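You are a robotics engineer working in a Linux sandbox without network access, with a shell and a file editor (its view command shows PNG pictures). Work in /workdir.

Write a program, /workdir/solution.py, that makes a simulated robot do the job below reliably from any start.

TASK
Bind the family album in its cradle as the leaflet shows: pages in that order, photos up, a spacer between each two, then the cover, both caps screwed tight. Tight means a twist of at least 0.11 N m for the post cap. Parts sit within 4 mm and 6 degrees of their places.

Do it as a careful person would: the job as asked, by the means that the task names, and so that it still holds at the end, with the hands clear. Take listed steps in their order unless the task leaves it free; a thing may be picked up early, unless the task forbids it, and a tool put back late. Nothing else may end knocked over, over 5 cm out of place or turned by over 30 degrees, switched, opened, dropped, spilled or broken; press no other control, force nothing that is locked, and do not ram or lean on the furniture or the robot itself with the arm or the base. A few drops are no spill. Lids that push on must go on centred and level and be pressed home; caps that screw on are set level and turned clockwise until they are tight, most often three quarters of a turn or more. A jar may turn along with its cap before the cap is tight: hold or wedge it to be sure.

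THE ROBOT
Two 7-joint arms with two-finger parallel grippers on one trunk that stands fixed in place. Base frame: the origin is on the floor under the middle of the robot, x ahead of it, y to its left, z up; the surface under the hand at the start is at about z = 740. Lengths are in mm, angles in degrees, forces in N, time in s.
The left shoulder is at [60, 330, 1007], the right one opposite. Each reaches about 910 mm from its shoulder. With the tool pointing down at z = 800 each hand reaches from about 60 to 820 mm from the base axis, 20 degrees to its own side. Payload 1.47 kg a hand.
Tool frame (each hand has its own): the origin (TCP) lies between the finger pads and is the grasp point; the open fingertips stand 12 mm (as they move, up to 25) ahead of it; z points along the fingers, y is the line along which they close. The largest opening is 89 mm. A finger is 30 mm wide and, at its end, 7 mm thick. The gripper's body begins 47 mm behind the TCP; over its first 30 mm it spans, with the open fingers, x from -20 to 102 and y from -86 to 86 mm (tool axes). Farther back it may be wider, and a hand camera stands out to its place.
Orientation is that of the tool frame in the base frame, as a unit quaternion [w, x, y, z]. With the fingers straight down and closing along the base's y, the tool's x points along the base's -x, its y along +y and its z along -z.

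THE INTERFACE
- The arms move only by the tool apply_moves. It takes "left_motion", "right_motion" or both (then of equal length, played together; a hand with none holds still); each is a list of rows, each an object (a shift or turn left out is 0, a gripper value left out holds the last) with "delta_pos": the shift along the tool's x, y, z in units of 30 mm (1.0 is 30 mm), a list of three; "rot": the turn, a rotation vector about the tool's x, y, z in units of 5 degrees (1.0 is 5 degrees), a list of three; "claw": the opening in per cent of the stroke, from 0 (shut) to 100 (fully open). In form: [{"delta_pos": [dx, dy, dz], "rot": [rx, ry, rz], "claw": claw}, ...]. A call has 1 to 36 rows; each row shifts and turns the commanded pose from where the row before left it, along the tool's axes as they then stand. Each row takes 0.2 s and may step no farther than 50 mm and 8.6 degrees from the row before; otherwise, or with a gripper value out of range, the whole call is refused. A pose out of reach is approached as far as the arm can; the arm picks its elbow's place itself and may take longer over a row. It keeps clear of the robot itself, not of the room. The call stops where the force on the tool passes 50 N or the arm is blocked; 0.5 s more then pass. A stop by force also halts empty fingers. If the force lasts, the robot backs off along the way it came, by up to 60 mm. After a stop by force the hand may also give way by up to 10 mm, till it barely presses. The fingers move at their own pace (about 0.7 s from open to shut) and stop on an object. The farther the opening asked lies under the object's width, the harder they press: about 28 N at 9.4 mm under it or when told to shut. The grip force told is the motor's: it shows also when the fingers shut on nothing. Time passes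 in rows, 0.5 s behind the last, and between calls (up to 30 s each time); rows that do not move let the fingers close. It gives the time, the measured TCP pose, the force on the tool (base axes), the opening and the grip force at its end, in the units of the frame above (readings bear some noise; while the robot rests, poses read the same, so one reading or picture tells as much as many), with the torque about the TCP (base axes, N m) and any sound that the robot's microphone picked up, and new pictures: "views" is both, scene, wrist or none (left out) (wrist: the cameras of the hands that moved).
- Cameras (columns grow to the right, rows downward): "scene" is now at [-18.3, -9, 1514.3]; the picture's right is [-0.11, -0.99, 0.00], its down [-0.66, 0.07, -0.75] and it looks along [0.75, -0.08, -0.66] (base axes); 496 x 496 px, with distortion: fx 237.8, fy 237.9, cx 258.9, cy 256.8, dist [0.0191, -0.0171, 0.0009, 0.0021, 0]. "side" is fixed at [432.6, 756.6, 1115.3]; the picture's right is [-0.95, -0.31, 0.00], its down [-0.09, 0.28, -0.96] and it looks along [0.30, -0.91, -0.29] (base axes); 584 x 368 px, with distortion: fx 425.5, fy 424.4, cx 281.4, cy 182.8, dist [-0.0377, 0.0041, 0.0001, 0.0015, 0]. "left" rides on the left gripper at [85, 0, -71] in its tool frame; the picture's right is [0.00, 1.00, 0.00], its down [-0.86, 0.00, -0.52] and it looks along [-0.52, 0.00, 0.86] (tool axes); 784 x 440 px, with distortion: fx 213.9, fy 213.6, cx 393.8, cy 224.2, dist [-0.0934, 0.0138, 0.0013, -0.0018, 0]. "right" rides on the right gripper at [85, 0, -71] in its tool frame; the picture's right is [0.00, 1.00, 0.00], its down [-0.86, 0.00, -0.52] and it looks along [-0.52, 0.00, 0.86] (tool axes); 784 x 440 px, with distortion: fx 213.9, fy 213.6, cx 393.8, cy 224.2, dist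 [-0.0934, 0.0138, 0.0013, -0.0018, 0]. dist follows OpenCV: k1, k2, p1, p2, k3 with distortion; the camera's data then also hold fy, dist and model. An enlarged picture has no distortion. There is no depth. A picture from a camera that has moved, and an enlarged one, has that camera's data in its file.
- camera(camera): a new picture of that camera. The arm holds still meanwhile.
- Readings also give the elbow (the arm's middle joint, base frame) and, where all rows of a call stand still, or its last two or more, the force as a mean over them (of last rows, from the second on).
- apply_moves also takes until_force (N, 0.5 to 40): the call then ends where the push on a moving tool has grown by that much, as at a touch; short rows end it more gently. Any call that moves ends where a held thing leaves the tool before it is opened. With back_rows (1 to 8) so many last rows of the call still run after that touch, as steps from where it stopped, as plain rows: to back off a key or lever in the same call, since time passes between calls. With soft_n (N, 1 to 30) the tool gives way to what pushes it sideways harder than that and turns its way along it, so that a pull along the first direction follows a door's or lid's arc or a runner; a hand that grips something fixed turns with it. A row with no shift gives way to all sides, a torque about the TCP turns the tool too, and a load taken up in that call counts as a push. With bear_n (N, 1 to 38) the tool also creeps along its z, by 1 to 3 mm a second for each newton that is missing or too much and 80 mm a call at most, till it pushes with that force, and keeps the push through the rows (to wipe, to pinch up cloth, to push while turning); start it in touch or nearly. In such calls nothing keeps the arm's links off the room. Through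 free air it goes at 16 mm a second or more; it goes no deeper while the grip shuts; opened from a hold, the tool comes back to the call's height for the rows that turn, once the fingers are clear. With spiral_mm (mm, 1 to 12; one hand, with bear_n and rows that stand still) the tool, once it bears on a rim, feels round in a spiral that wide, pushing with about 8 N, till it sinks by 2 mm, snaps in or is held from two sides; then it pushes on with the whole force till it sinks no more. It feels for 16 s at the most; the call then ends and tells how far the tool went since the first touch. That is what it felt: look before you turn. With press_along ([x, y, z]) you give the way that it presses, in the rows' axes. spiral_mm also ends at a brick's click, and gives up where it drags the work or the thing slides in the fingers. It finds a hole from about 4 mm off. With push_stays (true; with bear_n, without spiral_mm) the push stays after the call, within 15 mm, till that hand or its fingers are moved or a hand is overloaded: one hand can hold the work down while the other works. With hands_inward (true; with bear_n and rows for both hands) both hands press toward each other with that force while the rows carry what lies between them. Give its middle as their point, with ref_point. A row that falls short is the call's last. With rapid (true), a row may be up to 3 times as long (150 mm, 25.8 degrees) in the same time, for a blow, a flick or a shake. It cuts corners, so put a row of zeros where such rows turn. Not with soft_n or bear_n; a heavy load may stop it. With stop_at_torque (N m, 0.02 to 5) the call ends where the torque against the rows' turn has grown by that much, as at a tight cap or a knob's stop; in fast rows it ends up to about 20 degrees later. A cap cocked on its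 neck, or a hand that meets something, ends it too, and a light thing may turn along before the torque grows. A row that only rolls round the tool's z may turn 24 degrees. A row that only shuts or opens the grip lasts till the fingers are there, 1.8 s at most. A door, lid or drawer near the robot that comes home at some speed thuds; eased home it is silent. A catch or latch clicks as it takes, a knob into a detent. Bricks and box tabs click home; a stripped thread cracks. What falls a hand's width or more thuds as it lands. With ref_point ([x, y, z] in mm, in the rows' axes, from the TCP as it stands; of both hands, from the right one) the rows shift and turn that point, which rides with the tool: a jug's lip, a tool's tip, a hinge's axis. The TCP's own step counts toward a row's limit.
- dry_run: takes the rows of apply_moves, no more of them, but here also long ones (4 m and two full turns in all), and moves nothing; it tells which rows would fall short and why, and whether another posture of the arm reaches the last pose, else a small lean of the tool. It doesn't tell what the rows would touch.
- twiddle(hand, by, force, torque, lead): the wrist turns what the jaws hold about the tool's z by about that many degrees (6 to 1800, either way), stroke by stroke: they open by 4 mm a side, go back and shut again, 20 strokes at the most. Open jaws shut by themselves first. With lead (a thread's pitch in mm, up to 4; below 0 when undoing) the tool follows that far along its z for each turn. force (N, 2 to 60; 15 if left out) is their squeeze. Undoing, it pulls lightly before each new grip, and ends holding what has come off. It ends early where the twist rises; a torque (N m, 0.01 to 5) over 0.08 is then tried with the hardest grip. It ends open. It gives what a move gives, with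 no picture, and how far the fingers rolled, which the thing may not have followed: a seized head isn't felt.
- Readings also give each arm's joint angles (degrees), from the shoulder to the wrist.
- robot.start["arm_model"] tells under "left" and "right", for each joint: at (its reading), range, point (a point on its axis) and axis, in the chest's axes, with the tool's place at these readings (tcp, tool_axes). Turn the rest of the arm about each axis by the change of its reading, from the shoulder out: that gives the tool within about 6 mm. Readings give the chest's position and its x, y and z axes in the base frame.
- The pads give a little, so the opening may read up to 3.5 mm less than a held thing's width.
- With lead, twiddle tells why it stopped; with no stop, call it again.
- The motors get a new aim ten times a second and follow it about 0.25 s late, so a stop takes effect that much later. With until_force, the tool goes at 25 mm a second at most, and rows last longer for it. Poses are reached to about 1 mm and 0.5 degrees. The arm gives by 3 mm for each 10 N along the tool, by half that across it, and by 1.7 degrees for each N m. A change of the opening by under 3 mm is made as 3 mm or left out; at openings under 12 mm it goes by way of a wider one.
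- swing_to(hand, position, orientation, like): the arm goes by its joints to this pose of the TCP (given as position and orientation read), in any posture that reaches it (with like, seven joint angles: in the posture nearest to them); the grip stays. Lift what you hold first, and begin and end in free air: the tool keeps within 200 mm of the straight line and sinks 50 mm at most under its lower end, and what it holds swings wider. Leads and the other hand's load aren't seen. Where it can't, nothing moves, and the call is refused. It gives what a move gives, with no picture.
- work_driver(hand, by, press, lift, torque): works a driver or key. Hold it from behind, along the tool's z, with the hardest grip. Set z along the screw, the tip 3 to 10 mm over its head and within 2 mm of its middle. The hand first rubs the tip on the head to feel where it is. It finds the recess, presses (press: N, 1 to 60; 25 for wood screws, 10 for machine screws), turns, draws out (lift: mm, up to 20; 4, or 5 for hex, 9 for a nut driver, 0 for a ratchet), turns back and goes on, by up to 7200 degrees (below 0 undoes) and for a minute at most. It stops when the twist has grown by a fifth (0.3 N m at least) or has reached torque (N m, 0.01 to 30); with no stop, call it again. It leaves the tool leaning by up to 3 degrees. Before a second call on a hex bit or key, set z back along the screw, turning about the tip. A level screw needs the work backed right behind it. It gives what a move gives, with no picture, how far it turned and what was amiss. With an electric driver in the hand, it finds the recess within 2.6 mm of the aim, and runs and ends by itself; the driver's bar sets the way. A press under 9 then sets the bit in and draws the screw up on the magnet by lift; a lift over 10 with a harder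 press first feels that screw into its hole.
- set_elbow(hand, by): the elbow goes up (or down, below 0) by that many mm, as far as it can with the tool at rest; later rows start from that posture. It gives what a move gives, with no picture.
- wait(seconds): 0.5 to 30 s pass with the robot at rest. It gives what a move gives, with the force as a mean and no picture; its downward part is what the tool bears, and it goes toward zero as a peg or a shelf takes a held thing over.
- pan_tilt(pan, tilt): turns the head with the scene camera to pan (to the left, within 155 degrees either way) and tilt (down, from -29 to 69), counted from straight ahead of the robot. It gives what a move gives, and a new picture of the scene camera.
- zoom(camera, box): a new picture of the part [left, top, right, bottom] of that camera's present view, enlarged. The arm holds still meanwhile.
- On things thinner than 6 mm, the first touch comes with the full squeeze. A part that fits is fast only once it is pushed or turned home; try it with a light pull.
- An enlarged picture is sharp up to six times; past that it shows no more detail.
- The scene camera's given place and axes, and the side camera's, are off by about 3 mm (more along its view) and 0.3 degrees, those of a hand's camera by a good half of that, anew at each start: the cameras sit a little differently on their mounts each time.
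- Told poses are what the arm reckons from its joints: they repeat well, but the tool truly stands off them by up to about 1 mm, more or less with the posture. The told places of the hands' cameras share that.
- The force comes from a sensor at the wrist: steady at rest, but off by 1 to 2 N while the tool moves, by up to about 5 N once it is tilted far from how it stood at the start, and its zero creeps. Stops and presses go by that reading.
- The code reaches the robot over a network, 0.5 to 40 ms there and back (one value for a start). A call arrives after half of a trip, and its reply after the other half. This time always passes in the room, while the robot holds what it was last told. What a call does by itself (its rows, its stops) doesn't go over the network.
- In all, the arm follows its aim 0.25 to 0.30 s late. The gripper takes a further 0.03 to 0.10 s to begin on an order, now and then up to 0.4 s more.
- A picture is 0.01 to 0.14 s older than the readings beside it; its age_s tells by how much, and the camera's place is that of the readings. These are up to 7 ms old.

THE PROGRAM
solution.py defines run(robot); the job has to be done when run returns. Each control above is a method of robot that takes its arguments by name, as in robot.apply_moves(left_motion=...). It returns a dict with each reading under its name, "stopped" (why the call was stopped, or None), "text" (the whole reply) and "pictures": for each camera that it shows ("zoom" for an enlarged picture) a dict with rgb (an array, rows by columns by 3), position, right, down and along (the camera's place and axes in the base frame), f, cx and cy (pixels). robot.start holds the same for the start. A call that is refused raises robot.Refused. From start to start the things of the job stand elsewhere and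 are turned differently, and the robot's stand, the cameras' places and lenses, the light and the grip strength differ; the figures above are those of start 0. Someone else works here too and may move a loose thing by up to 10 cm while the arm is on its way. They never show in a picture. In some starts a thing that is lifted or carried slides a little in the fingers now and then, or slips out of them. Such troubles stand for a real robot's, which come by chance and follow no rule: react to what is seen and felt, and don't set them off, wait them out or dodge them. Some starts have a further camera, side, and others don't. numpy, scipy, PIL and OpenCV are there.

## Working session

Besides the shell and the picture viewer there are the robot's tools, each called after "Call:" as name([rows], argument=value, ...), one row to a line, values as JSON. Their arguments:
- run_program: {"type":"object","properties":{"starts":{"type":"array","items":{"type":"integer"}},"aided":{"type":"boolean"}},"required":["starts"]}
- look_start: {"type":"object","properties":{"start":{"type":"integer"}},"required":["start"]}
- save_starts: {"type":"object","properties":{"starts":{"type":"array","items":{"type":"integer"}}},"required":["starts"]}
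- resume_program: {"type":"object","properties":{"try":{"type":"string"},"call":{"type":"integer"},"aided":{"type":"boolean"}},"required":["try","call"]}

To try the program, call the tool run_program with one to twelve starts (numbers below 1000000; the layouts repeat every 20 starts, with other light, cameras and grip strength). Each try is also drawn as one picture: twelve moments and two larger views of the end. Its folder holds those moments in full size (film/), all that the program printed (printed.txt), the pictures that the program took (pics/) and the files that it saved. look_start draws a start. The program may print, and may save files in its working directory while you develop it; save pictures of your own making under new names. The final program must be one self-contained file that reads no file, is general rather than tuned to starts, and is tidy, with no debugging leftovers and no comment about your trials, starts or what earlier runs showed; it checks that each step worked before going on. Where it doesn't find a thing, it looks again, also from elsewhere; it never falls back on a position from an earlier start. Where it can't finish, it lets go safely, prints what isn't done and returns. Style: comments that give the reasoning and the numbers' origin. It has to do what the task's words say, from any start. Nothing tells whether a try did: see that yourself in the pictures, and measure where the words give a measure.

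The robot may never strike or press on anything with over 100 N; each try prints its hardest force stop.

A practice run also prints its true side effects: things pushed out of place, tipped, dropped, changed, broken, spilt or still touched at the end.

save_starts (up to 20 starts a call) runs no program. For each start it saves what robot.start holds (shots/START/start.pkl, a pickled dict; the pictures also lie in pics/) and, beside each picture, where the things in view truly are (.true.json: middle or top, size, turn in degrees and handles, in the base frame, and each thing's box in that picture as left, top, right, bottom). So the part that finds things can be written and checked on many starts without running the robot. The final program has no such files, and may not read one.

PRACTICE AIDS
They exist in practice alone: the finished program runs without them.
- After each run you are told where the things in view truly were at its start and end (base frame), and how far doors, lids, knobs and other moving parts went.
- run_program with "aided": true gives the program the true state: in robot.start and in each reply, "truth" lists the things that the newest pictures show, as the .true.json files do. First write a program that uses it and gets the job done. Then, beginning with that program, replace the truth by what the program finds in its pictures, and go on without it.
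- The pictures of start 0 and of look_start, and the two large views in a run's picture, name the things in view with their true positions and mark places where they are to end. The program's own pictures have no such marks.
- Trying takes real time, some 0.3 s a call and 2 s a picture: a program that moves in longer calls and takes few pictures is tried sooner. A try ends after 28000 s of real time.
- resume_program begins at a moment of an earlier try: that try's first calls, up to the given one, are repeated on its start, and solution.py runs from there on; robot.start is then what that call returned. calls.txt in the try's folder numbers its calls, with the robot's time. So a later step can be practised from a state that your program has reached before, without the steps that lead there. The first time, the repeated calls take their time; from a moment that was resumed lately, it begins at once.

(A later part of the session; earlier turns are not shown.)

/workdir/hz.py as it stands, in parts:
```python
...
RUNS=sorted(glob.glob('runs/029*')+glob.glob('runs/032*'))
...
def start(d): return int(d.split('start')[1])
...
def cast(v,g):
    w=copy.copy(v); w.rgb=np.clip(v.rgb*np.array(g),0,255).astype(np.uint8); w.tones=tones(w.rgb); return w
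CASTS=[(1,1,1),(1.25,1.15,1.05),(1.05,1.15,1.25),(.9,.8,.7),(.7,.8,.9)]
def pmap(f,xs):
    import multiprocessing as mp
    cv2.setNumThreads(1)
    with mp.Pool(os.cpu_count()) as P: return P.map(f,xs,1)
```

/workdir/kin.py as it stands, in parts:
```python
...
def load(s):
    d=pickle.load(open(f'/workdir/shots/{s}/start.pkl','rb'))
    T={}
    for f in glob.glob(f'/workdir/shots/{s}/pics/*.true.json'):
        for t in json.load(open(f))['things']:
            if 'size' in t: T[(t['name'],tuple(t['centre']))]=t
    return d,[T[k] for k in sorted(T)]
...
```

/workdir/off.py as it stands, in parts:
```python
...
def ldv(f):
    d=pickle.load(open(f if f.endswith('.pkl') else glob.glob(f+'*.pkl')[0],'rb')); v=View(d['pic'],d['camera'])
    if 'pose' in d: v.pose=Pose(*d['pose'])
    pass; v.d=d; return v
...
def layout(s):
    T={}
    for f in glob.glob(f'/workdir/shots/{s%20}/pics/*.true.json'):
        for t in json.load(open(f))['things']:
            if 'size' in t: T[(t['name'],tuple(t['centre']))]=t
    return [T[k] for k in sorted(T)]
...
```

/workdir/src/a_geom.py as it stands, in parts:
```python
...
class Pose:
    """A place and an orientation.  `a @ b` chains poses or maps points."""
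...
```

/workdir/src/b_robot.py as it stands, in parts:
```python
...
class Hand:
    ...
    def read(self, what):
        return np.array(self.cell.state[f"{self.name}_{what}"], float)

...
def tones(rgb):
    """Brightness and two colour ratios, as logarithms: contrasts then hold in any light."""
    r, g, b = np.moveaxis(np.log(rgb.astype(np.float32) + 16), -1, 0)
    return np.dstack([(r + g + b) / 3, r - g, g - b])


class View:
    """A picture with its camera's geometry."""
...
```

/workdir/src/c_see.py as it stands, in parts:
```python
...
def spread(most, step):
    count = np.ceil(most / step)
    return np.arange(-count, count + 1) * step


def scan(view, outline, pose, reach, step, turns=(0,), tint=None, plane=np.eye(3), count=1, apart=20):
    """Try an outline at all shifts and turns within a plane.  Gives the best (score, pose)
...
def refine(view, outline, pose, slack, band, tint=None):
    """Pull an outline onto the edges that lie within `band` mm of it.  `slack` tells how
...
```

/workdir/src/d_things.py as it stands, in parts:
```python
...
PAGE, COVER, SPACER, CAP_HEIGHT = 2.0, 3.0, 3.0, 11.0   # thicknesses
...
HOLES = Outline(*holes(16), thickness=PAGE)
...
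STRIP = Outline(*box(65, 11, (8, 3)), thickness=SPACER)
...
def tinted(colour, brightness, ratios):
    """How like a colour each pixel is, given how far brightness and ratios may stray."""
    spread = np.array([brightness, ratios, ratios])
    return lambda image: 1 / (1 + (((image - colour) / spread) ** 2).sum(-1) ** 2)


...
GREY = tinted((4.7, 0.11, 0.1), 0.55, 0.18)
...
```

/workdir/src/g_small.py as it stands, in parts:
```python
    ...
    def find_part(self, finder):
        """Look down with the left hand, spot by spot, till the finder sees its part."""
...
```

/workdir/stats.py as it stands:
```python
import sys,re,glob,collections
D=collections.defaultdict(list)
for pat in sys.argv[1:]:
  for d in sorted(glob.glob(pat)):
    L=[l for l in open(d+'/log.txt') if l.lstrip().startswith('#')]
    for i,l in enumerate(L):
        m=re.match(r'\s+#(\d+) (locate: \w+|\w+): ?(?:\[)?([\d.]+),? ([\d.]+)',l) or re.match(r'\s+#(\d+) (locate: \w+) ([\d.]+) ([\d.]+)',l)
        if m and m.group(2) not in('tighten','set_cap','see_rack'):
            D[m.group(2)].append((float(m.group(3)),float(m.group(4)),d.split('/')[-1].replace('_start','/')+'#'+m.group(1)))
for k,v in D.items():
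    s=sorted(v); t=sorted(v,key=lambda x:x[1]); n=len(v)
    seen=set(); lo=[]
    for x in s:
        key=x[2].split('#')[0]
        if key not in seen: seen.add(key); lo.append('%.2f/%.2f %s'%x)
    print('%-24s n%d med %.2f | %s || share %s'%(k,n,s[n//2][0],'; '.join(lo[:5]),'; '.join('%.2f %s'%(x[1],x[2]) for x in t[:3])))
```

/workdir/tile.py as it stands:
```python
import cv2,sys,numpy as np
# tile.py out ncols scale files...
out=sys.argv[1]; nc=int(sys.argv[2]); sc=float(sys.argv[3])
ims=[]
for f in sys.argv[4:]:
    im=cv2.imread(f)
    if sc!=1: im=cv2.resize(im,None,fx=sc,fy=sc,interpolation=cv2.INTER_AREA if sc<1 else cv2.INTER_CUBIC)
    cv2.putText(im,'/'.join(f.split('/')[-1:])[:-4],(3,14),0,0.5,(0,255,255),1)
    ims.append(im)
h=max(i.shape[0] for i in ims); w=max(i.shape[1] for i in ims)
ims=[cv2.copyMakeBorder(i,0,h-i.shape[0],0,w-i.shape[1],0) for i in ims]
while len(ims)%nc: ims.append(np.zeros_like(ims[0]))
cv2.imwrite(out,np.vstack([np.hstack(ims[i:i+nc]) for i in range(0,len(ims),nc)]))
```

```bash
cd /workdir && cat off.py; cat t12.py t13.py; nproc; python stats.py 'runs/032*' 'runs/029*'; ls shots | head -50
```

```text
# offline helpers
import pickle,glob,sys
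exec(open('/workdir/src/a_geom.py').read()); exec(open('/workdir/src/b_robot.py').read()); exec(open('/workdir/src/c_see.py').read()); exec(open('/workdir/src/x0.py').read().replace('TABLE=740.','').replace('def plan_pick','def old_plan').replace('def observer','def old_obs')); exec(open('/workdir/src/d_things.py').read()); exec(open('/workdir/src/tab.py').read())
np.set_printoptions(precision=2,suppress=True,linewidth=170)
def ldv(f):
    d=pickle.load(open(f if f.endswith('.pkl') else glob.glob(f+'*.pkl')[0],'rb')); v=View(d['pic'],d['camera'])
    if 'pose' in d: v.pose=Pose(*d['pose'])
    pass; v.d=d; return v
def hp(v,h):
    s=v.d['state']; w,x,y,z=s[h+'_orientation']; return Pose(s[h+'_position'],Rotation.from_quat([x,y,z,w]).as_matrix())
def draw(v,polys=(),pts=(),sc=1,im=None):
    if im is None: im=cv2.resize(v.rgb[:,:,::-1],None,fx=sc,fy=sc,interpolation=cv2.INTER_CUBIC)
    for P in polys:
        cv2.polylines(im,[np.round(((v.project(P)+.5)*sc-.5)*16).astype(np.int32)],True,(0,255,0),1,cv2.LINE_AA,4)
    for p in pts:
        cv2.drawMarker(im,tuple(int(round(x)) for x in (v.project(p)+.5)*sc-.5),(255,0,255),cv2.MARKER_CROSS,9,1)
    return im
OUT=np.array([[-90,-65,0],[-90,65,0],[90,65,0],[90,-65,0.]])
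def rectify(v,frame,ra,rb,res,grid=0):
    A,B=np.meshgrid(np.arange(ra[0],ra[1],res),np.arange(rb[1],rb[0],-res))
    uv=v.project(frame@np.stack([A,B,0*A],-1)).astype(np.float32)
    im=cv2.remap(v.rgb[:,:,::-1].copy(),uv[...,0],uv[...,1],cv2.INTER_CUBIC)
    if grid:
        ov=im.copy()
        for x in range(int(np.ceil(ra[0]/grid))*grid,int(ra[1]),grid):
            c=int(round((x-ra[0])/res)); cv2.line(ov,(c,0),(c,im.shape[0]),(255,255,0),1)
            for q in(im,ov): cv2.putText(q,str(x),(c+1,10),0,0.33,(0,255,255),1)
        for x in range(int(np.ceil(rb[0]/grid))*grid,int(rb[1]),grid):
            c=int(round((rb[1]-x)/res)); cv2.line(ov,(0,c),(im.shape[1],c),(255,255,0),1)
            for q in(im,ov): cv2.putText(q,str(x),(1,c-1),0,0.33,(0,255,255),1)
        im=cv2.addWeighted(im,0.7,ov,0.3,0)
    return im
def tru(run,name):
    T=pickle.load(open(run+'/T.pkl','rb')); return sorted([t for t in T if t['name']==name],key=lambda t:t['centre'])
def hcat(ims):
    h=max(i.shape[0] for i in ims); return np.hstack([cv2.copyMakeBorder(i,0,h-i.shape[0],0,2,0) for i in ims])
def vcat(ims):
    w=max(i.shape[1] for i in ims); return np.vstack([cv2.copyMakeBorder(i,0,2,0,w-i.shape[1],0) for i in ims])
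def DBG(*a): print('[%s]'%' '.join('%.2f'%x for x in a),end='')
import json
def layout(s):
    T={}
    for f in glob.glob(f'/workdir/shots/{s%20}/pics/*.true.json'):
        for t in json.load(open(f))['things']:
            if 'size' in t: T[(t['name'],tuple(t['centre']))]=t
    return [T[k] for k in sorted(T)]
def rack_truth(s):
    L=layout(s); pg=[t for t in L if t['name']=='album page']; cv=[t for t in L if t['name']=='album cover']
    yaw=pg[0]['yaw']; out={}
    for n,t in zip(('green','pink','yellow','blue','cover'),pg+cv):
        p=standing(0,0,5 if n!='cover' else 0.5).turned(Z,yaw); p.p=np.array(t['centre'],float); p=p.shifted(p.R[:,2]*(-0.5 if t['size'][2]>4 else 1)); out[n]=p
    return out
def hue(c):
    c=np.asarray(c); u=c[...,1]/2**.5; v=(c[...,1]+2*c[...,2])/6**.5
    return np.degrees(np.arctan2(v,u)),np.hypot(u,v)
def fc(c): h,s=hue(c); return '%.1f/%4.0f/%.2f'%(c[0],h,s)
exec(open('off.py').read()); exec(open('src/e_holds.py').read())
import sys as _sys
LOG=[]
def DBG(*a): LOG.append(a)
def tray_truth(s):
    for f in glob.glob(f'shots/{s%20}/pics/*.true.json'):
        t=json.load(open(f)); t=t if isinstance(t,list) else t.get('things',t)
        for x in t:
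            if x['name']=='binding tray': return Pose([*x['centre'][:2],RAIL_TOP],turn(Z,x['yaw']+90))
if __name__=='__main__':
  E={}
  for d in sorted(glob.glob('runs/029*')+glob.glob('runs/032*')):
    s=int(d.split('start')[1]); T=tray_truth(s)
    if T is None: print(s,'no truth'); continue
    o=[]
    for f in sorted(glob.glob(d+'/*find_part.pkl'))[:5:2]:
        v=ldv(f)
        if np.linalg.norm(v.d['points'][:2]-T.p[:2])>30: continue
        for name,tint in (('wood',WOOD),('pale',pale_wood)):
            p=locate(v,TRAY,Pose(v.d['points']),30,30,4,(4,4,0,0,0,3),tint,least=0); p=LOG[-1][3]
            e=T.inverse()@p; o.append('%s %.2f/%.2f %4.1f %4.1f %4.1f'%(name,LOG[-1][1],LOG[-1][2],*e.p[:2],heading(e.R[:,0])))
    print(s,' | '.join(o))
exec(open('hz.py').read())
def one(d):
    S=sheets(d); out=[]
    if not S: return out
    rng=np.random.default_rng(1)
    for f in sorted(glob.glob(d+'/*draw_sheet.pkl')):
        v=ldv(f); pts=v.d['points']; c=pts.mean(0)
        n=min(S,key=lambda n:np.linalg.norm(S[n].pose.p-c)); sh=S[n]; T=sh.pose
        guess=Pose(c,axes(unit(pts[2]-pts[0]),unit(np.cross(pts[2]-pts[0],pts[1]-pts[0]))))
        r=[]
        for k in range(3):
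          g=guess.shifted([*rng.normal(0,3*(k>0),2),0]).turned(Z,rng.normal(0,1*(k>0)))
          for mode in (0,1):
            if mode==0:
                score, p = scan(v, sheet_end(60, 5), g, 20, 1.5, spread(4, 1), sh.tint)[0]
            else:
                score,p=max((scan(v, sheet_end(100, 8), g.turned(g.R[:,1],l,g@[90,0,0]), 20, 1.5, spread(4, 1), sh.tint)[0] for l in (-3,0,2.5)),key=lambda x:x[0])
            pose, share = refine(v, sheet_end(130, 12), p, (1.5, 4, 6, 3, 4, 0), 3)
            e=T.inverse()@(pose@[90,0,0])-[90,0,0]
            r.append((score,share,e[1],e[2],np.degrees(np.arcsin(pose.R[2,2]))))
        col=colour_at(v,pose@[[x,y,0] for x in range(0,76,15) for y in (-58,58)])
        gaps=colour_gaps([S[m].colour for m in NAMES],[col]).ravel(); i=NAMES.index(n)
        out.append((f[5:-15],n,np.array(r),gaps[i],np.delete(gaps,i).min()))
    return out
for o in pmap(one,RUNS):
    for f,n,r,g,g2 in o:
        a,b=r[0::2],r[1::2]
        flag=min(a[:,1].min(),b[:,1].min())<0.85 or np.ptp(r[:,2:4],axis=0).max()>1.5 or g2<g+0.04 or r[:,0].min()<0.55
        if flag: print(f,n,'gap %.2f %.2f'%(g,g2),'\n  old',a.round(1).tolist(),'\n  new',b.round(1).tolist())
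2
see_leaflet              n25 med 0.87 | 0.72/1.00 032/16#10; 0.84/1.00 029/0#2; 0.85/1.00 032/10#2; 0.86/1.00 032/13#2; 0.87/0.96 029/8#2 || share 0.82 029/7#2; 0.89 032/16#2; 0.93 029/5#2
locate: see_album        n107 med 0.77 | 0.42/0.92 032/19#58; 0.47/1.00 029/8#69; 0.56/0.94 032/9#69; 0.57/0.96 032/11#79; 0.63/1.00 032/16#11 || share 0.92 032/12#77; 0.92 032/14#64; 0.92 032/19#58
locate: calibrate        n110 med 0.85 | 0.27/1.00 032/16#12; 0.63/1.00 032/3#8; 0.64/1.00 029/3#9; 0.66/1.00 032/15#5; 0.67/1.00 029/0#9 || share 0.94 032/11#9; 0.94 032/19#5; 0.94 029/7#9
draw_sheet               n88 med 0.72 | 0.46/0.97 032/9#60; 0.59/0.94 032/18#49; 0.59/0.97 032/14#52; 0.59/1.00 032/10#53; 0.60/0.56 029/0#60 || share 0.56 032/9#51; 0.56 029/0#60; 0.75 029/0#63
locate: pass_sheet       n74 med 0.67 | 0.40/0.92 029/5#61; 0.45/0.96 032/14#59; 0.48/1.00 032/9#61; 0.50/0.96 029/0#53; 0.51/0.92 032/13#59 || share 0.81 032/19#13; 0.85 029/7#13; 0.88 029/0#59
find_posts               n138 med 0.72 | 0.40/0.84 032/14#60; 0.43/0.84 032/9#62; 0.43/0.95 032/13#60; 0.45/0.82 032/11#61; 0.45/1.00 032/12#59 || share 0.82 032/11#61; 0.84 032/13#68; 0.84 032/13#95
locate: see_holes        n167 med 0.81 | 0.24/0.66 032/11#29; 0.47/0.93 032/13#16; 0.52/0.96 029/5#64; 0.52/0.96 032/9#64; 0.53/0.95 029/8#41 || share 0.66 032/11#29; 0.93 032/13#16; 0.95 032/11#63
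lay_sheet                n28 med 0.08 | 0.00/0.00 029/3#16; 0.01/0.01 029/7#16; 0.01/0.01 032/10#16; 0.01/0.01 032/13#17; 0.01/0.05 029/5#58 || share 0.00 032/12#30; 0.00 032/12#55; 0.00 032/12#61
locate: check_stack      n124 med 0.74 | 0.31/0.62 029/3#24; 0.60/0.98 032/11#64; 0.60/1.00 029/5#41; 0.62/0.96 029/8#44; 0.62/1.00 032/13#25 || share 0.43 029/3#23; 0.45 029/3#21; 0.45 029/3#22
see_spacer               n110 med 0.52 | 0.24/0.68 032/19#73; 0.31/0.64 032/17#44; 0.52/1.00 032/14#33; 0.54/1.00 032/3#31; 0.54/1.00 032/9#45 || share 0.55 032/19#59; 0.55 032/19#73; 0.59 032/19#69
locate: find_part        n82 med 0.69 | 0.47/0.62 032/17#48; 0.56/0.53 029/1#31; 0.57/0.59 029/0#71; 0.57/0.69 032/19#19; 0.58/0.56 029/8#32 || share 0.53 032/13#32; 0.53 032/9#70; 0.53 029/1#19
locate: take_spacer      n62 med 0.67 | 0.02/0.39 032/17#36; 0.04/0.19 032/19#37; 0.61/0.99 032/9#46; 0.63/1.00 029/8#20; 0.65/1.00 032/13#33 || share 0.19 032/19#37; 0.23 032/19#71; 0.24 032/19#75
locate: see_held_spacer  n103 med 0.62 | 0.46/0.96 029/8#23; 0.46/0.97 029/1#34; 0.48/0.95 029/0#38; 0.48/0.99 032/15#23; 0.49/0.97 032/11#50 || share 0.88 032/9#35; 0.89 032/14#23; 0.90 032/9#22
locate: square_up        n54 med 0.76 | 0.46/1.00 029/8#65; 0.47/1.00 029/1#67; 0.68/1.00 029/7#65; 0.68/1.00 032/11#65; 0.69/1.00 032/13#64 || share 1.00 032/10#65; 1.00 032/10#66; 1.00 032/10#67
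see_cap                  n81 med 0.20 | 0.13/0.47 032/13#88; 0.14/0.53 029/7#69; 0.15/0.41 032/11#80; 0.16/0.53 032/18#69; 0.85/1.00 032/10#74 || share 0.41 032/11#80; 0.44 032/13#88; 0.44 032/13#92
locate: see_cap_face     n33 med 0.87 | 0.09/0.28 029/7#67; 0.83/0.91 032/10#69; 0.84/0.78 029/0#77; 0.84/0.84 032/9#71; 0.84/0.88 032/18#79 || share 0.28 029/7#67; 0.78 032/18#87; 0.78 029/0#77
locate: see_held_cap     n69 med 0.92 | 0.72/1.00 032/10#73; 0.85/0.84 029/0#74; 0.87/0.84 032/13#72; 0.87/1.00 029/7#79; 0.87/1.00 032/11#84 || share 0.84 032/13#72; 0.84 029/0#74; 0.88 032/13#74
calibrate                n5 med 561.11 | 558.89/109.94 032/3#6; 560.21/109.88 032/11#6; 561.13/110.21 029/3#9; 659.48/111.73 029/7#9 || share 109.88 032/11#6; 109.94 032/3#6; 110.14 032/3#9
0
1
10
11
12
13
14
15
16
17
18
19
2
3
4
5
6
7
8
9
```

```bash
cd /workdir && cat > t14.py <<'EOF'
exec(open('hz.py').read())
def truth_strips(s):
    return [t for t in layout(s) if 'spacer' in t['name']]
GREYS={'old':GREY,'new':tinted((4.87,0.12,0.11),0.55,0.2),'new2':tinted((4.9,0.12,0.11),0.5,0.2)}
def one(d):
    out=[]
    T=truth_strips(start(d))
    fs=sorted(glob.glob(d+'/*find_part.pkl'))
    for f in fs[:3]:
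        v=ldv(f); spot=v.d['points']
        for ci,g in enumerate(CASTS[:1]):
          w=cast(v,g)
          for name,G in GREYS.items():
            r=[]
            for score,pose in scan(w,STRIP,Pose(spot+SPACER*Z),170,2.5,spread(90,2.5),G,count=3):
                pose,share=refine(w,STRIP,pose,(3,3,6,0,0,3),5,G)
                true=min(np.linalg.norm(np.array(t['centre'][:2])-pose.p[:2]) for t in T)<8
                p2,sh2=refine(w,HOLES,pose,(1,1,0,0,0,1),1.5)
                sc2=scan(w,HOLES,pose,2,0.7)[0][0]
                r.append('%s%.2f/%.2f h%.2f/%.2f'%('T' if true else 'f',score,share,sc2,sh2))
            out.append('%s c%d %-4s %s'%(f[5:-14],ci,name,'  '.join(r)))
    return out
for o in pmap(one,[r for r in RUNS if start(r) in (17,19,14,3,9,16,0,12)]):
    for l in o: print(l)
EOF
time python t14.py
```

```text
029_start0/019 c0 old  T0.70/1.00 h0.77/1.00  T0.70/1.00 h0.79/1.00  T0.65/1.00 h0.81/1.00
029_start0/019 c0 new  T0.73/1.00 h0.77/1.00  T0.71/1.00 h0.78/1.00  T0.67/1.00 h0.82/1.00
029_start0/019 c0 new2 T0.73/1.00 h0.77/1.00  T0.71/1.00 h0.79/1.00  T0.67/1.00 h0.82/1.00
029_start0/034 c0 old  T0.66/1.00 h0.79/1.00  T0.63/1.00 h0.82/1.00  f0.50/0.82 h0.23/0.56
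029_start0/034 c0 new  T0.70/1.00 h0.78/1.00  T0.69/1.00 h0.82/1.00  f0.50/0.73 h0.12/0.22
029_start0/034 c0 new2 T0.70/1.00 h0.78/1.00  T0.69/1.00 h0.82/1.00  f0.50/0.68 h0.06/0.00
029_start0/046 c0 old  T0.66/1.00 h0.82/0.97  f0.51/0.82 h0.26/0.62  f0.46/0.73 h0.07/0.12
029_start0/046 c0 new  T0.72/1.00 h0.79/1.00  f0.50/0.68 h0.07/0.03  f0.47/0.64 h0.13/0.25
029_start0/046 c0 new2 T0.72/1.00 h0.79/1.00  f0.51/0.68 h0.07/0.06  f0.47/0.64 h0.13/0.25
032_start12/019 c0 old  T0.64/1.00 h0.79/1.00  T0.60/1.00 h0.79/1.00  T0.58/1.00 h0.84/1.00
032_start12/019 c0 new  T0.71/1.00 h0.79/1.00  T0.70/1.00 h0.79/1.00  T0.69/1.00 h0.84/1.00
032_start12/019 c0 new2 T0.72/1.00 h0.79/1.00  T0.70/1.00 h0.79/1.00  T0.69/1.00 h0.84/1.00
032_start12/032 c0 old  T0.57/1.00 h0.80/1.00  T0.56/1.00 h0.83/1.00  f0.47/0.82 h0.25/0.91
032_start12/032 c0 new  T0.70/1.00 h0.84/1.00  T0.68/1.00 h0.80/1.00  f0.51/0.86 h0.07/0.03
032_start12/032 c0 new2 T0.71/1.00 h0.83/1.00  T0.68/1.00 h0.80/1.00  f0.51/0.82 h0.06/0.00
032_start12/044 c0 old  T0.61/1.00 h0.85/1.00  f0.46/0.91 h0.27/0.91  f0.46/0.82 h0.08/0.22
032_start12/044 c0 new  T0.71/1.00 h0.85/1.00  f0.53/0.82 h0.07/0.19  f0.46/0.59 h0.13/0.53
032_start12/044 c0 new2 T0.71/1.00 h0.85/1.00  f0.53/0.86 h0.07/0.19  f0.46/0.59 h0.14/0.56
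032_start14/020 c0 old  T0.68/1.00 h0.76/1.00  T0.63/1.00 h0.74/1.00  T0.61/1.00 h0.75/1.00
032_start14/020 c0 new  T0.74/1.00 h0.76/1.00  T0.71/1.00 h0.76/1.00  T0.71/1.00 h0.74/1.00
032_start14/020 c0 new2 T0.74/1.00 h0.76/1.00  T0.71/1.00 h0.75/1.00  T0.71/1.00 h0.74/1.00
032_start14/033 c0 old  T0.52/1.00 h0.73/1.00  T0.50/1.00 h0.78/1.00  f0.45/0.64 h0.22/0.38
032_start14/033 c0 new  T0.67/1.00 h0.73/1.00  T0.66/1.00 h0.78/1.00  f0.46/0.73 h0.06/0.00
032_start14/033 c0 new2 T0.68/1.00 h0.73/1.00  T0.66/1.00 h0.78/1.00  f0.46/0.73 h0.06/0.00
032_start14/046 c0 old  T0.58/1.00 h0.79/1.00  f0.43/0.73 h0.21/0.38  f0.38/0.73 h0.11/0.16
032_start14/046 c0 new  T0.70/1.00 h0.79/1.00  f0.47/0.73 h0.07/0.03  f0.47/0.68 h0.11/0.16
032_start14/046 c0 new2 T0.70/1.00 h0.78/1.00  f0.48/0.73 h0.07/0.12  f0.47/0.68 h0.10/0.12
032_start17/019 c0 old  T0.62/1.00 h0.85/1.00  T0.60/1.00 h0.91/1.00  T0.60/1.00 h0.85/1.00
032_start17/019 c0 new  T0.73/1.00 h0.85/1.00  T0.73/1.00 h0.85/1.00  T0.72/1.00 h0.91/1.00
032_start17/019 c0 new2 T0.74/1.00 h0.85/1.00  T0.73/1.00 h0.85/1.00  T0.72/1.00 h0.91/1.00
032_start17/031 c0 old  f0.54/0.91 h0.26/0.62  f0.52/0.86 h0.26/0.75  T0.52/1.00 h0.84/1.00
032_start17/031 c0 new  T0.69/1.00 h0.84/1.00  T0.63/1.00 h0.87/1.00  f0.51/0.64 h0.04/0.03
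032_start17/031 c0 new2 T0.69/1.00 h0.84/1.00  T0.63/1.00 h0.87/1.00  f0.51/0.64 h0.04/0.03
032_start17/034 c0 old  f0.48/0.95 h0.26/0.94  f0.42/0.82 h0.46/0.81  f0.31/0.77 h0.19/0.56
032_start17/034 c0 new  f0.39/0.64 h0.14/0.22  f0.36/1.00 h0.29/0.81  f0.34/0.77 h0.23/0.31
032_start17/034 c0 new2 f0.38/0.68 h0.14/0.16  f0.33/0.77 h0.23/0.34  f0.31/0.64 h0.20/0.34
032_start19/019 c0 old  T0.53/1.00 h0.82/1.00  f0.53/0.82 h0.24/0.38  f0.51/0.64 h0.20/0.56
032_start19/019 c0 new  T0.69/1.00 h0.82/1.00  T0.64/1.00 h0.84/1.00  T0.62/1.00 h0.82/1.00
032_start19/019 c0 new2 T0.70/1.00 h0.82/1.00  T0.65/1.00 h0.85/1.00  T0.62/1.00 h0.82/1.00
032_start19/032 c0 old  f0.52/0.77 h0.26/0.44  f0.51/0.77 h0.20/0.47  f0.48/0.64 h0.19/0.28
032_start19/032 c0 new  T0.59/1.00 h0.84/1.00  T0.55/1.00 h0.88/1.00  f0.48/0.77 h0.26/0.50
032_start19/032 c0 new2 T0.59/1.00 h0.84/1.00  T0.55/1.00 h0.88/1.00  f0.44/0.73 h0.29/0.50
032_start19/035 c0 old  f0.40/0.86 h0.39/0.72  f0.31/0.68 h0.29/0.41  f0.24/0.73 h0.29/0.56
032_start19/035 c0 new  f0.30/0.86 h0.40/0.56  f0.27/0.77 h0.37/0.72  f0.26/0.68 h0.42/0.75
032_start19/035 c0 new2 f0.26/0.77 h0.37/0.75  f0.26/0.73 h0.41/0.75  f0.25/0.68 h0.09/0.56
032_start3/019 c0 old  T0.61/0.95 h0.83/1.00  T0.59/1.00 h0.84/1.00  T0.57/1.00 h0.86/1.00
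032_start3/019 c0 new  T0.71/1.00 h0.83/1.00  T0.71/1.00 h0.84/1.00  T0.69/1.00 h0.86/1.00
032_start3/019 c0 new2 T0.71/1.00 h0.83/1.00  T0.71/1.00 h0.84/1.00  T0.69/1.00 h0.86/1.00
032_start3/031 c0 old  T0.54/1.00 h0.82/1.00  T0.53/1.00 h0.84/1.00  f0.37/0.68 h0.08/0.16
032_start3/031 c0 new  T0.69/1.00 h0.82/1.00  T0.67/1.00 h0.84/1.00  f0.47/0.82 h0.01/0.03
032_start3/031 c0 new2 T0.69/1.00 h0.82/1.00  T0.68/1.00 h0.84/1.00  f0.47/0.82 h0.01/0.03
032_start9/019 c0 old  T0.65/1.00 h0.71/1.00  T0.60/1.00 h0.74/1.00  T0.59/0.95 h0.70/1.00
032_start9/019 c0 new  T0.71/1.00 h0.71/1.00  T0.67/1.00 h0.74/1.00  T0.67/1.00 h0.70/1.00
032_start9/019 c0 new2 T0.71/1.00 h0.71/1.00  T0.67/1.00 h0.74/1.00  T0.67/1.00 h0.70/1.00
032_start9/032 c0 old  T0.57/0.95 h0.70/1.00  T0.56/1.00 h0.75/1.00  f0.45/0.86 h0.17/0.56
032_start9/032 c0 new  T0.67/0.95 h0.70/1.00  T0.66/1.00 h0.76/1.00  f0.48/0.77 h0.08/0.12
032_start9/032 c0 new2 T0.67/0.95 h0.70/1.00  T0.67/0.95 h0.75/1.00  f0.48/0.73 h0.07/0.12
032_start9/045 c0 old  T0.54/1.00 h0.74/1.00  f0.47/0.73 h0.18/0.72  f0.44/0.77 h0.36/0.66
032_start9/045 c0 new  T0.65/1.00 h0.75/1.00  f0.48/0.73 h0.07/0.12  f0.46/0.68 h0.10/0.22
032_start9/045 c0 new2 T0.65/1.00 h0.74/1.00  f0.48/0.73 h0.07/0.16  f0.46/0.68 h0.10/0.22
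real	0m28.751s
user	0m50.638s
sys	0m0.195s
```

```bash
cd /workdir && grep -h "draw_sheet: " runs/029*/log.txt runs/032*/log.txt | grep -o '\[[^]]*\]$' | awk '{gsub(/[][]/,""); if (NF>1){m=9; for(i=2;i<=NF;i++) if($i<m) m=$i; printf "%d own %.2f other %.2f\n",NF,$1,m}}' | sort | uniq -c | awk '{print}' | column -c 200; cat > t15.py <<'EOF'
exec(open('off.py').read())
import os
# mat colour per camera over the starts
for cam in ('scene','left','right'):
    C=[]
    for d in sorted(glob.glob('shots/*')):
        S=pickle.load(open(d+'/start.pkl','rb')); v=View(S['pictures'][cam],cam)
        t=v.tones.reshape(-1,3); m=t[(t[:,1]<-0.15)]
        if len(m)>500: C.append(np.median(m,0))
    C=np.array(C); print(cam,len(C),C.min(0),np.median(C,0),C.max(0))
EOF
python t15.py
```

```text
scene 20 [ 4.43 -0.33  0.19] [ 4.7  -0.29  0.22] [ 4.81 -0.26  0.27]
left 20 [ 4.62 -0.37  0.18] [ 4.83 -0.29  0.22] [ 5.21 -0.26  0.27]
right 20 [ 4.62 -0.39  0.15] [ 4.87 -0.31  0.21] [ 5.2  -0.22  0.26]bash: column: command not found
```

Call:
save_starts(starts=[900,901,902,903,904,905,906,907,908,909,910,911,912,913,914,915,916,917,918,919])

```text
shots/900: start.pkl, pics/000_scene.true.json, pics/000_right.true.json, pics/000_left.true.json, pics/000_side.true.json
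shots/901: start.pkl, pics/000_scene.true.json, pics/000_right.true.json, pics/000_left.true.json, pics/000_side.true.json
shots/902: start.pkl, pics/000_scene.true.json, pics/000_right.true.json, pics/000_left.true.json, pics/000_side.true.json
shots/903: start.pkl, pics/000_scene.true.json, pics/000_right.true.json, pics/000_left.true.json, pics/000_side.true.json
shots/904: start.pkl, pics/000_scene.true.json, pics/000_right.true.json, pics/000_left.true.json, pics/000_side.true.json
shots/905: start.pkl, pics/000_scene.true.json, pics/000_right.true.json, pics/000_left.true.json, pics/000_side.true.json
shots/906: start.pkl, pics/000_scene.true.json, pics/000_right.true.json, pics/000_left.true.json, pics/000_side.true.json
shots/907: start.pkl, pics/000_scene.true.json, pics/000_right.true.json, pics/000_left.true.json, pics/000_side.true.json
shots/908: start.pkl, pics/000_scene.true.json, pics/000_right.true.json, pics/000_left.true.json, pics/000_side.true.json
shots/909: start.pkl, pics/000_scene.true.json, pics/000_right.true.json, pics/000_left.true.json, pics/000_side.true.json
shots/910: start.pkl, pics/000_scene.true.json, pics/000_right.true.json, pics/000_left.true.json, pics/000_side.true.json
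shots/911: start.pkl, pics/000_scene.true.json, pics/000_right.true.json, pics/000_left.true.json, pics/000_side.true.json
shots/912: start.pkl, pics/000_scene.true.json, pics/000_right.true.json, pics/000_left.true.json, pics/000_side.true.json
shots/913: start.pkl, pics/000_scene.true.json, pics/000_right.true.json, pics/000_left.true.json, pics/000_side.true.json
shots/914: start.pkl, pics/000_scene.true.json, pics/000_right.true.json, pics/000_left.true.json, pics/000_side.true.json
shots/915: start.pkl, pics/000_scene.true.json, pics/000_right.true.json, pics/000_left.true.json, pics/000_side.true.json
shots/916: start.pkl, pics/000_scene.true.json, pics/000_right.true.json, pics/000_left.true.json, pics/000_side.true.json
shots/917: start.pkl, pics/000_scene.true.json, pics/000_right.true.json, pics/000_left.true.json, pics/000_side.true.json
shots/918: start.pkl, pics/000_scene.true.json, pics/000_right.true.json, pics/000_left.true.json, pics/000_side.true.json
shots/919: start.pkl, pics/000_scene.true.json, pics/000_right.true.json, pics/000_left.true.json, pics/000_side.true.json
```

```bash
cd /workdir && grep -h "draw_sheet: " runs/029*/log.txt runs/032*/log.txt | grep -o '\[[^]]*\]$' | awk '{gsub(/[][]/,""); if (NF>1){m=9; for(i=2;i<=NF;i++) if($i<m) m=$i; printf "%d:%.2f/%.2f ",NF,$1,m}}'; echo; python t15.py; python tile.py v/casts.png 5 0.5 shots/9[01]?/pics/000_scene.png
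```

```text
5:0.02/0.15 4:0.01/0.18 3:0.00/0.22 2:0.03/0.54 5:0.01/0.16 4:0.01/0.19 3:0.01/0.18 2:0.01/0.54 5:0.03/0.13 5:0.00/0.19 4:0.00/0.22 3:0.00/0.13 2:0.00/0.56 5:0.00/0.18 4:0.00/0.20 3:0.00/0.16 2:0.00/0.53 2:0.01/0.54 5:0.01/0.09 4:0.01/0.14 3:0.01/0.28 2:0.03/0.47 5:0.00/0.18 4:0.00/0.18 3:0.00/0.17 2:0.01/0.53 5:0.00/0.16 4:0.00/0.18 3:0.00/0.17 2:0.01/0.52 5:0.00/0.14 4:0.01/0.24 3:0.01/0.15 2:0.02/0.63 5:0.00/0.15 5:0.00/0.15 4:0.00/0.19 3:0.00/0.19 2:0.01/0.58 2:0.01/0.59 5:0.00/0.17 4:0.00/0.25 3:0.00/0.15 2:0.01/0.61 5:0.00/0.19 4:0.00/0.19 3:0.00/0.17 2:0.00/0.65 5:0.00/0.12 4:0.00/0.07 5:0.01/0.17 4:0.01/0.29 3:0.01/0.18 2:0.01/0.54 2:0.01/0.54 5:0.00/0.22 4:0.00/0.15 3:0.00/0.13 5:0.03/0.13 4:0.02/0.15 3:0.04/0.03 3:0.03/0.02 3:0.03/0.02 3:0.03/0.02 3:0.03/0.02 3:0.03/0.02 3:0.03/0.02 3:0.03/0.02 5:0.00/0.19 4:0.00/0.20 3:0.00/0.10 2:0.01/0.53 2:0.00/0.43 
scene 40 [ 4.43 -0.34  0.14] [ 4.64 -0.3   0.21] [ 4.94 -0.26  0.27]
left 40 [ 4.6  -0.37  0.12] [ 4.83 -0.31  0.21] [ 5.21 -0.26  0.27]
right 40 [ 4.62 -0.39  0.1 ] [ 4.87 -0.31  0.21] [ 5.2  -0.22  0.26]
```

View /workdir/v/casts.png

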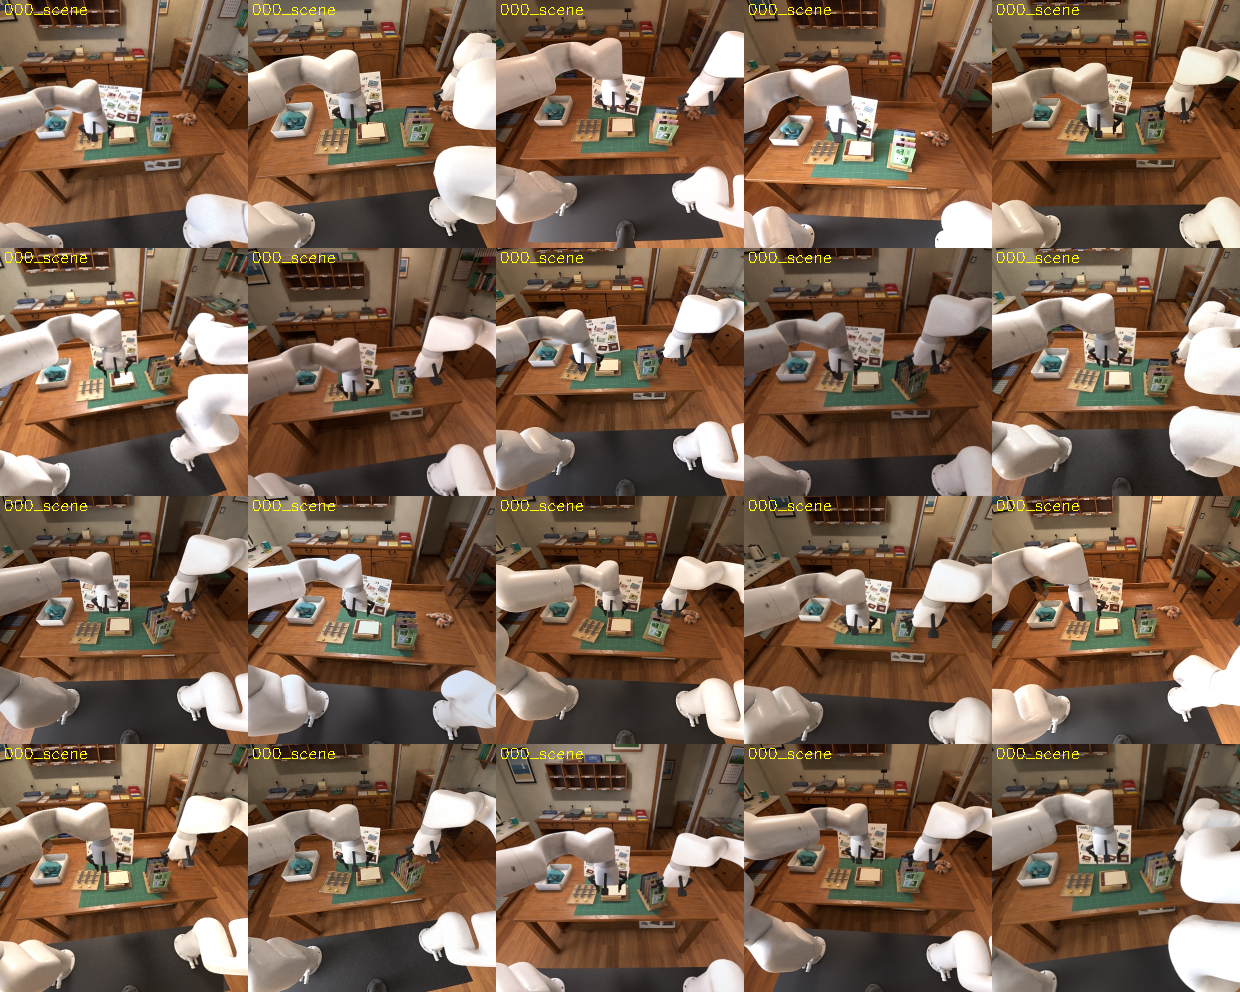

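```bash
cd /workdir && grep TROUBLE runs/029*/log.txt runs/032*/log.txt | sed 's/runs\///; s/\/log.txt: *//; s/attempt: TROUBLE//' | cut -c1-170 | awk '{k=$0; sub(/#[0-9]+/,"",k); if(k!=p) print; p=k}'; grep -h "set_cap: " runs/029*/log.txt runs/032*/log.txt | cut -c1-100 | head -60
```

```text
029_start0#59  the cover the left hand did not get to [ 384.  -20. 1062.]: 36 mm and 1 degrees short
029_start0#60  the cover it is not where it was seen
029_start1#62  squaring the album in its cradle the cradle cannot be seen
029_start3#17  page 1 it does not lie on the posts
029_start7#50  page 4 the right hand did not get to [ 650. -210.  978.]: stopped in row 5 (right hand): the held thing left the tool; the commanded pose is now the measur
029_start7#67  the far cap it is not where it was
029_start8#63  squaring the album in its cradle the cradle cannot be seen
032_start11#74  the near cap it is not in the left hand
032_start13#12  page 1 the right hand did not get to [ 631. -226.  978.]: stopped in row 5 (right hand): the held thing left the tool; the commanded pose is now the measu
032_start13#50  page 4 the right hand did not get to [ 672. -225.  978.]: stopped in row 5 (right hand): the held thing left the tool; the commanded pose is now the measu
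032_start13#82  the far cap it does not go on its post
032_start13#86  the far cap the left hand did not get to [670. 318. 875.]: stopped in row 1 (left hand): the held thing left the tool; the commanded pose is now the measu
032_start13#90  the far cap it is not in the left hand
032_start16#4  reading the leaflet and finding the album the album has moved
032_start17#32  spacer 2 it has moved
032_start18#49  page 4 the right hand did not get to [ 551. -251.  977.]: stopped in row 5 (right hand): the held thing left the tool; the commanded pose is now the measu
032_start18#67  the far cap it is not in the left hand
032_start18#71  the far cap the fingers met something beside it
032_start18#71  the far cap the right hand did not get to [531.  71. 933.]: 4 mm and 0 degrees short
032_start18#75  the far cap the fingers met something beside it
032_start19#33  spacer 2 it has moved
032_start19#57  spacer 3 it has moved
032_start3#37  page 3 it is not where it was seen
032_start9#51  page 4 it is not where it was seen
   #75 set_cap: 0 3.37 [ 0.33 -0.16  7.63]
   #80 set_cap: 0 2.53 [ 0.31 -0.2   8.47]
   #73 set_cap: 0 3.87 [-0.08  0.56  7.13]
   #78 set_cap: 0 0.21 [ 0.28  0.09 10.79]
   #79 set_cap: [-1.09  0.71  0.  ] 3.84 [-0.73  0.63  7.16]
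   #74 set_cap: 0 2.09 [-0.47  0.28  8.91]
   #75 set_cap: [-1.27  0.26  0.  ] 3.98 [-0.94  0.25  7.02]
   #80 set_cap: 0 3.76 [-0.38  0.44  7.24]
   #72 set_cap: 0 -0.60 [-1.73  0.82 11.6 ]
   #73 set_cap: [-1.23  0.41  0.  ] 4.02 [-0.9   0.48  6.98]
   #78 set_cap: 0 3.81 [ 0.18 -0.58  7.19]
   #72 set_cap: 0 3.51 [-0.13  0.42  7.49]
   #85 set_cap: 0 0.15 [-0.1   0.17 10.85]
   #86 set_cap: [-1.25  0.35  0.  ] 3.78 [-1.29  0.13  7.22]
   #70 set_cap: 0 4.09 [-0.09  0.33  6.91]
   #75 set_cap: 0 -0.30 [ 0.46  0.05 11.3 ]
   #76 set_cap: [-1.21  0.48  0.  ] 3.89 [-1.06  0.13  7.11]
   #70 set_cap: 0 1.70 [-0.03 -0.22  9.3 ]
   #71 set_cap: [-1.26  0.33  0.  ] 1.94 [-1.26  0.39  9.06]
   #72 set_cap: [ 1.26 -0.33  0.  ] -0.94 [ 0.84 -0.43 11.94]
   #73 set_cap: [-0.34  1.25  0.  ] -0.56 [-0.31  0.99 11.56]
   #74 set_cap: [ 0.34 -1.25  0.  ] -1.05 [ 0.39 -1.56 12.05]
   #75 set_cap: [0.91 0.93 0.  ] -0.93 [ 1.5   1.38 11.93]
   #76 set_cap: [-0.91 -0.93  0.  ] -0.76 [-0.85 -0.94 11.76]
   #77 set_cap: [-2.32  0.61  0.  ] -0.99 [-2.95  0.98 11.99]
   #78 set_cap: [ 2.32 -0.61  0.  ] -0.79 [ 2.27 -1.12 11.79]
   #79 set_cap: [-0.64  2.31  0.  ] -0.58 [-0.77  3.13 11.58]
   #80 set_cap: [ 0.64 -2.31  0.  ] -1.18 [ 0.73 -2.79 12.18]
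   #81 set_cap: [1.69 1.71 0.  ] -0.96 [ 1.54  1.21 11.96]
   #82 set_cap: [-1.69 -1.71  0.  ] -0.73 [-1.66 -1.03 11.73]
   #97 set_cap: 0 4.20 [-0.14 -0.71  6.8 ]
   #102 set_cap: 0 -0.01 [ 0.39 -0.74 11.01]
   #103 set_cap: [-1.25  0.37  0.  ] -0.78 [-1.62  0.1  11.78]
   #104 set_cap: [ 1.25 -0.37  0.  ] -0.72 [ 1.44 -0.5  11.72]
   #105 set_cap: [-0.3   1.26  0.  ] -0.88 [ 0.11  1.71 11.88]
   #106 set_cap: [ 0.3  -1.26  0.  ] -0.70 [ 0.09 -1.44 11.7 ]
   #107 set_cap: [0.95 0.89 0.  ] -1.25 [ 1.29  0.25 12.25]
   #108 set_cap: [-0.95 -0.89  0.  ] 3.73 [-1.24 -0.46  7.27]
   #70 set_cap: 0 0.14 [ 0.21 -0.66 10.86]
   #71 set_cap: [-1.24  0.38  0.  ] 3.66 [-1.67  0.81  7.34]
   #76 set_cap: 0 0.29 [ 0.03  0.64 10.71]
   #77 set_cap: [-1.22  0.44  0.  ] 4.23 [-0.85  0.42  6.77]
   #71 set_cap: 0 4.23 [0.   0.22 6.77]
   #76 set_cap: 0 0.35 [ 0.41 -0.16 10.65]
   #77 set_cap: [-1.16  0.59  0.  ] 4.35 [-1.45  0.83  6.65]
   #74 set_cap: 0 -0.02 [ 1.58  0.74 11.02]
   #75 set_cap: [-1.18  0.55  0.  ] 4.06 [-1.28  0.63  6.94]
   #80 set_cap: 0 4.02 [-0.4   0.16  6.98]
```

```bash
cd /workdir && ls runs/032_start18/*.jpg | tail -32 | tr '\n' ' '; python tile.py v/caps.png 4 0.4 runs/032_start18/06[67]*.jpg runs/032_start18/07[01]*.jpg runs/032_start18/07[45]*.jpg runs/032_start13/08[89]*.jpg runs/032_start11/07[34]*.jpg runs/032_start11/08[12]*.jpg
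```

```text
runs/032_start18/060_see_posts.jpg runs/032_start18/061_see_holes.jpg runs/032_start18/062_see_holes.jpg runs/032_start18/063_check_stack.jpg runs/032_start18/064_view_album.jpg runs/032_start18/065_view_album.jpg runs/032_start18/066_find_part.jpg runs/032_start18/067_see_cap_face.jpg runs/032_start18/068_view_album.jpg runs/032_start18/069_find_part.jpg runs/032_start18/070_find_part.jpg runs/032_start18/071_see_cap_face.jpg runs/032_start18/072_view_album.jpg runs/032_start18/073_find_part.jpg runs/032_start18/074_find_part.jpg runs/032_start18/075_see_cap_face.jpg runs/032_start18/076_view_album.jpg runs/032_start18/077_find_part.jpg runs/032_start18/078_find_part.jpg runs/032_start18/079_see_cap_face.jpg runs/032_start18/080_view_album.jpg runs/032_start18/081_find_part.jpg runs/032_start18/082_find_part.jpg runs/032_start18/083_see_cap_face.jpg runs/032_start18/084_view_album.jpg runs/032_start18/085_find_part.jpg runs/032_start18/086_find_part.jpg runs/032_start18/087_see_cap_face.jpg runs/032_start18/088_view_album.jpg runs/032_start18/089_find_part.jpg runs/032_start18/090_find_part.jpg runs/032_start18/091_see_cap_face.jpg 
```

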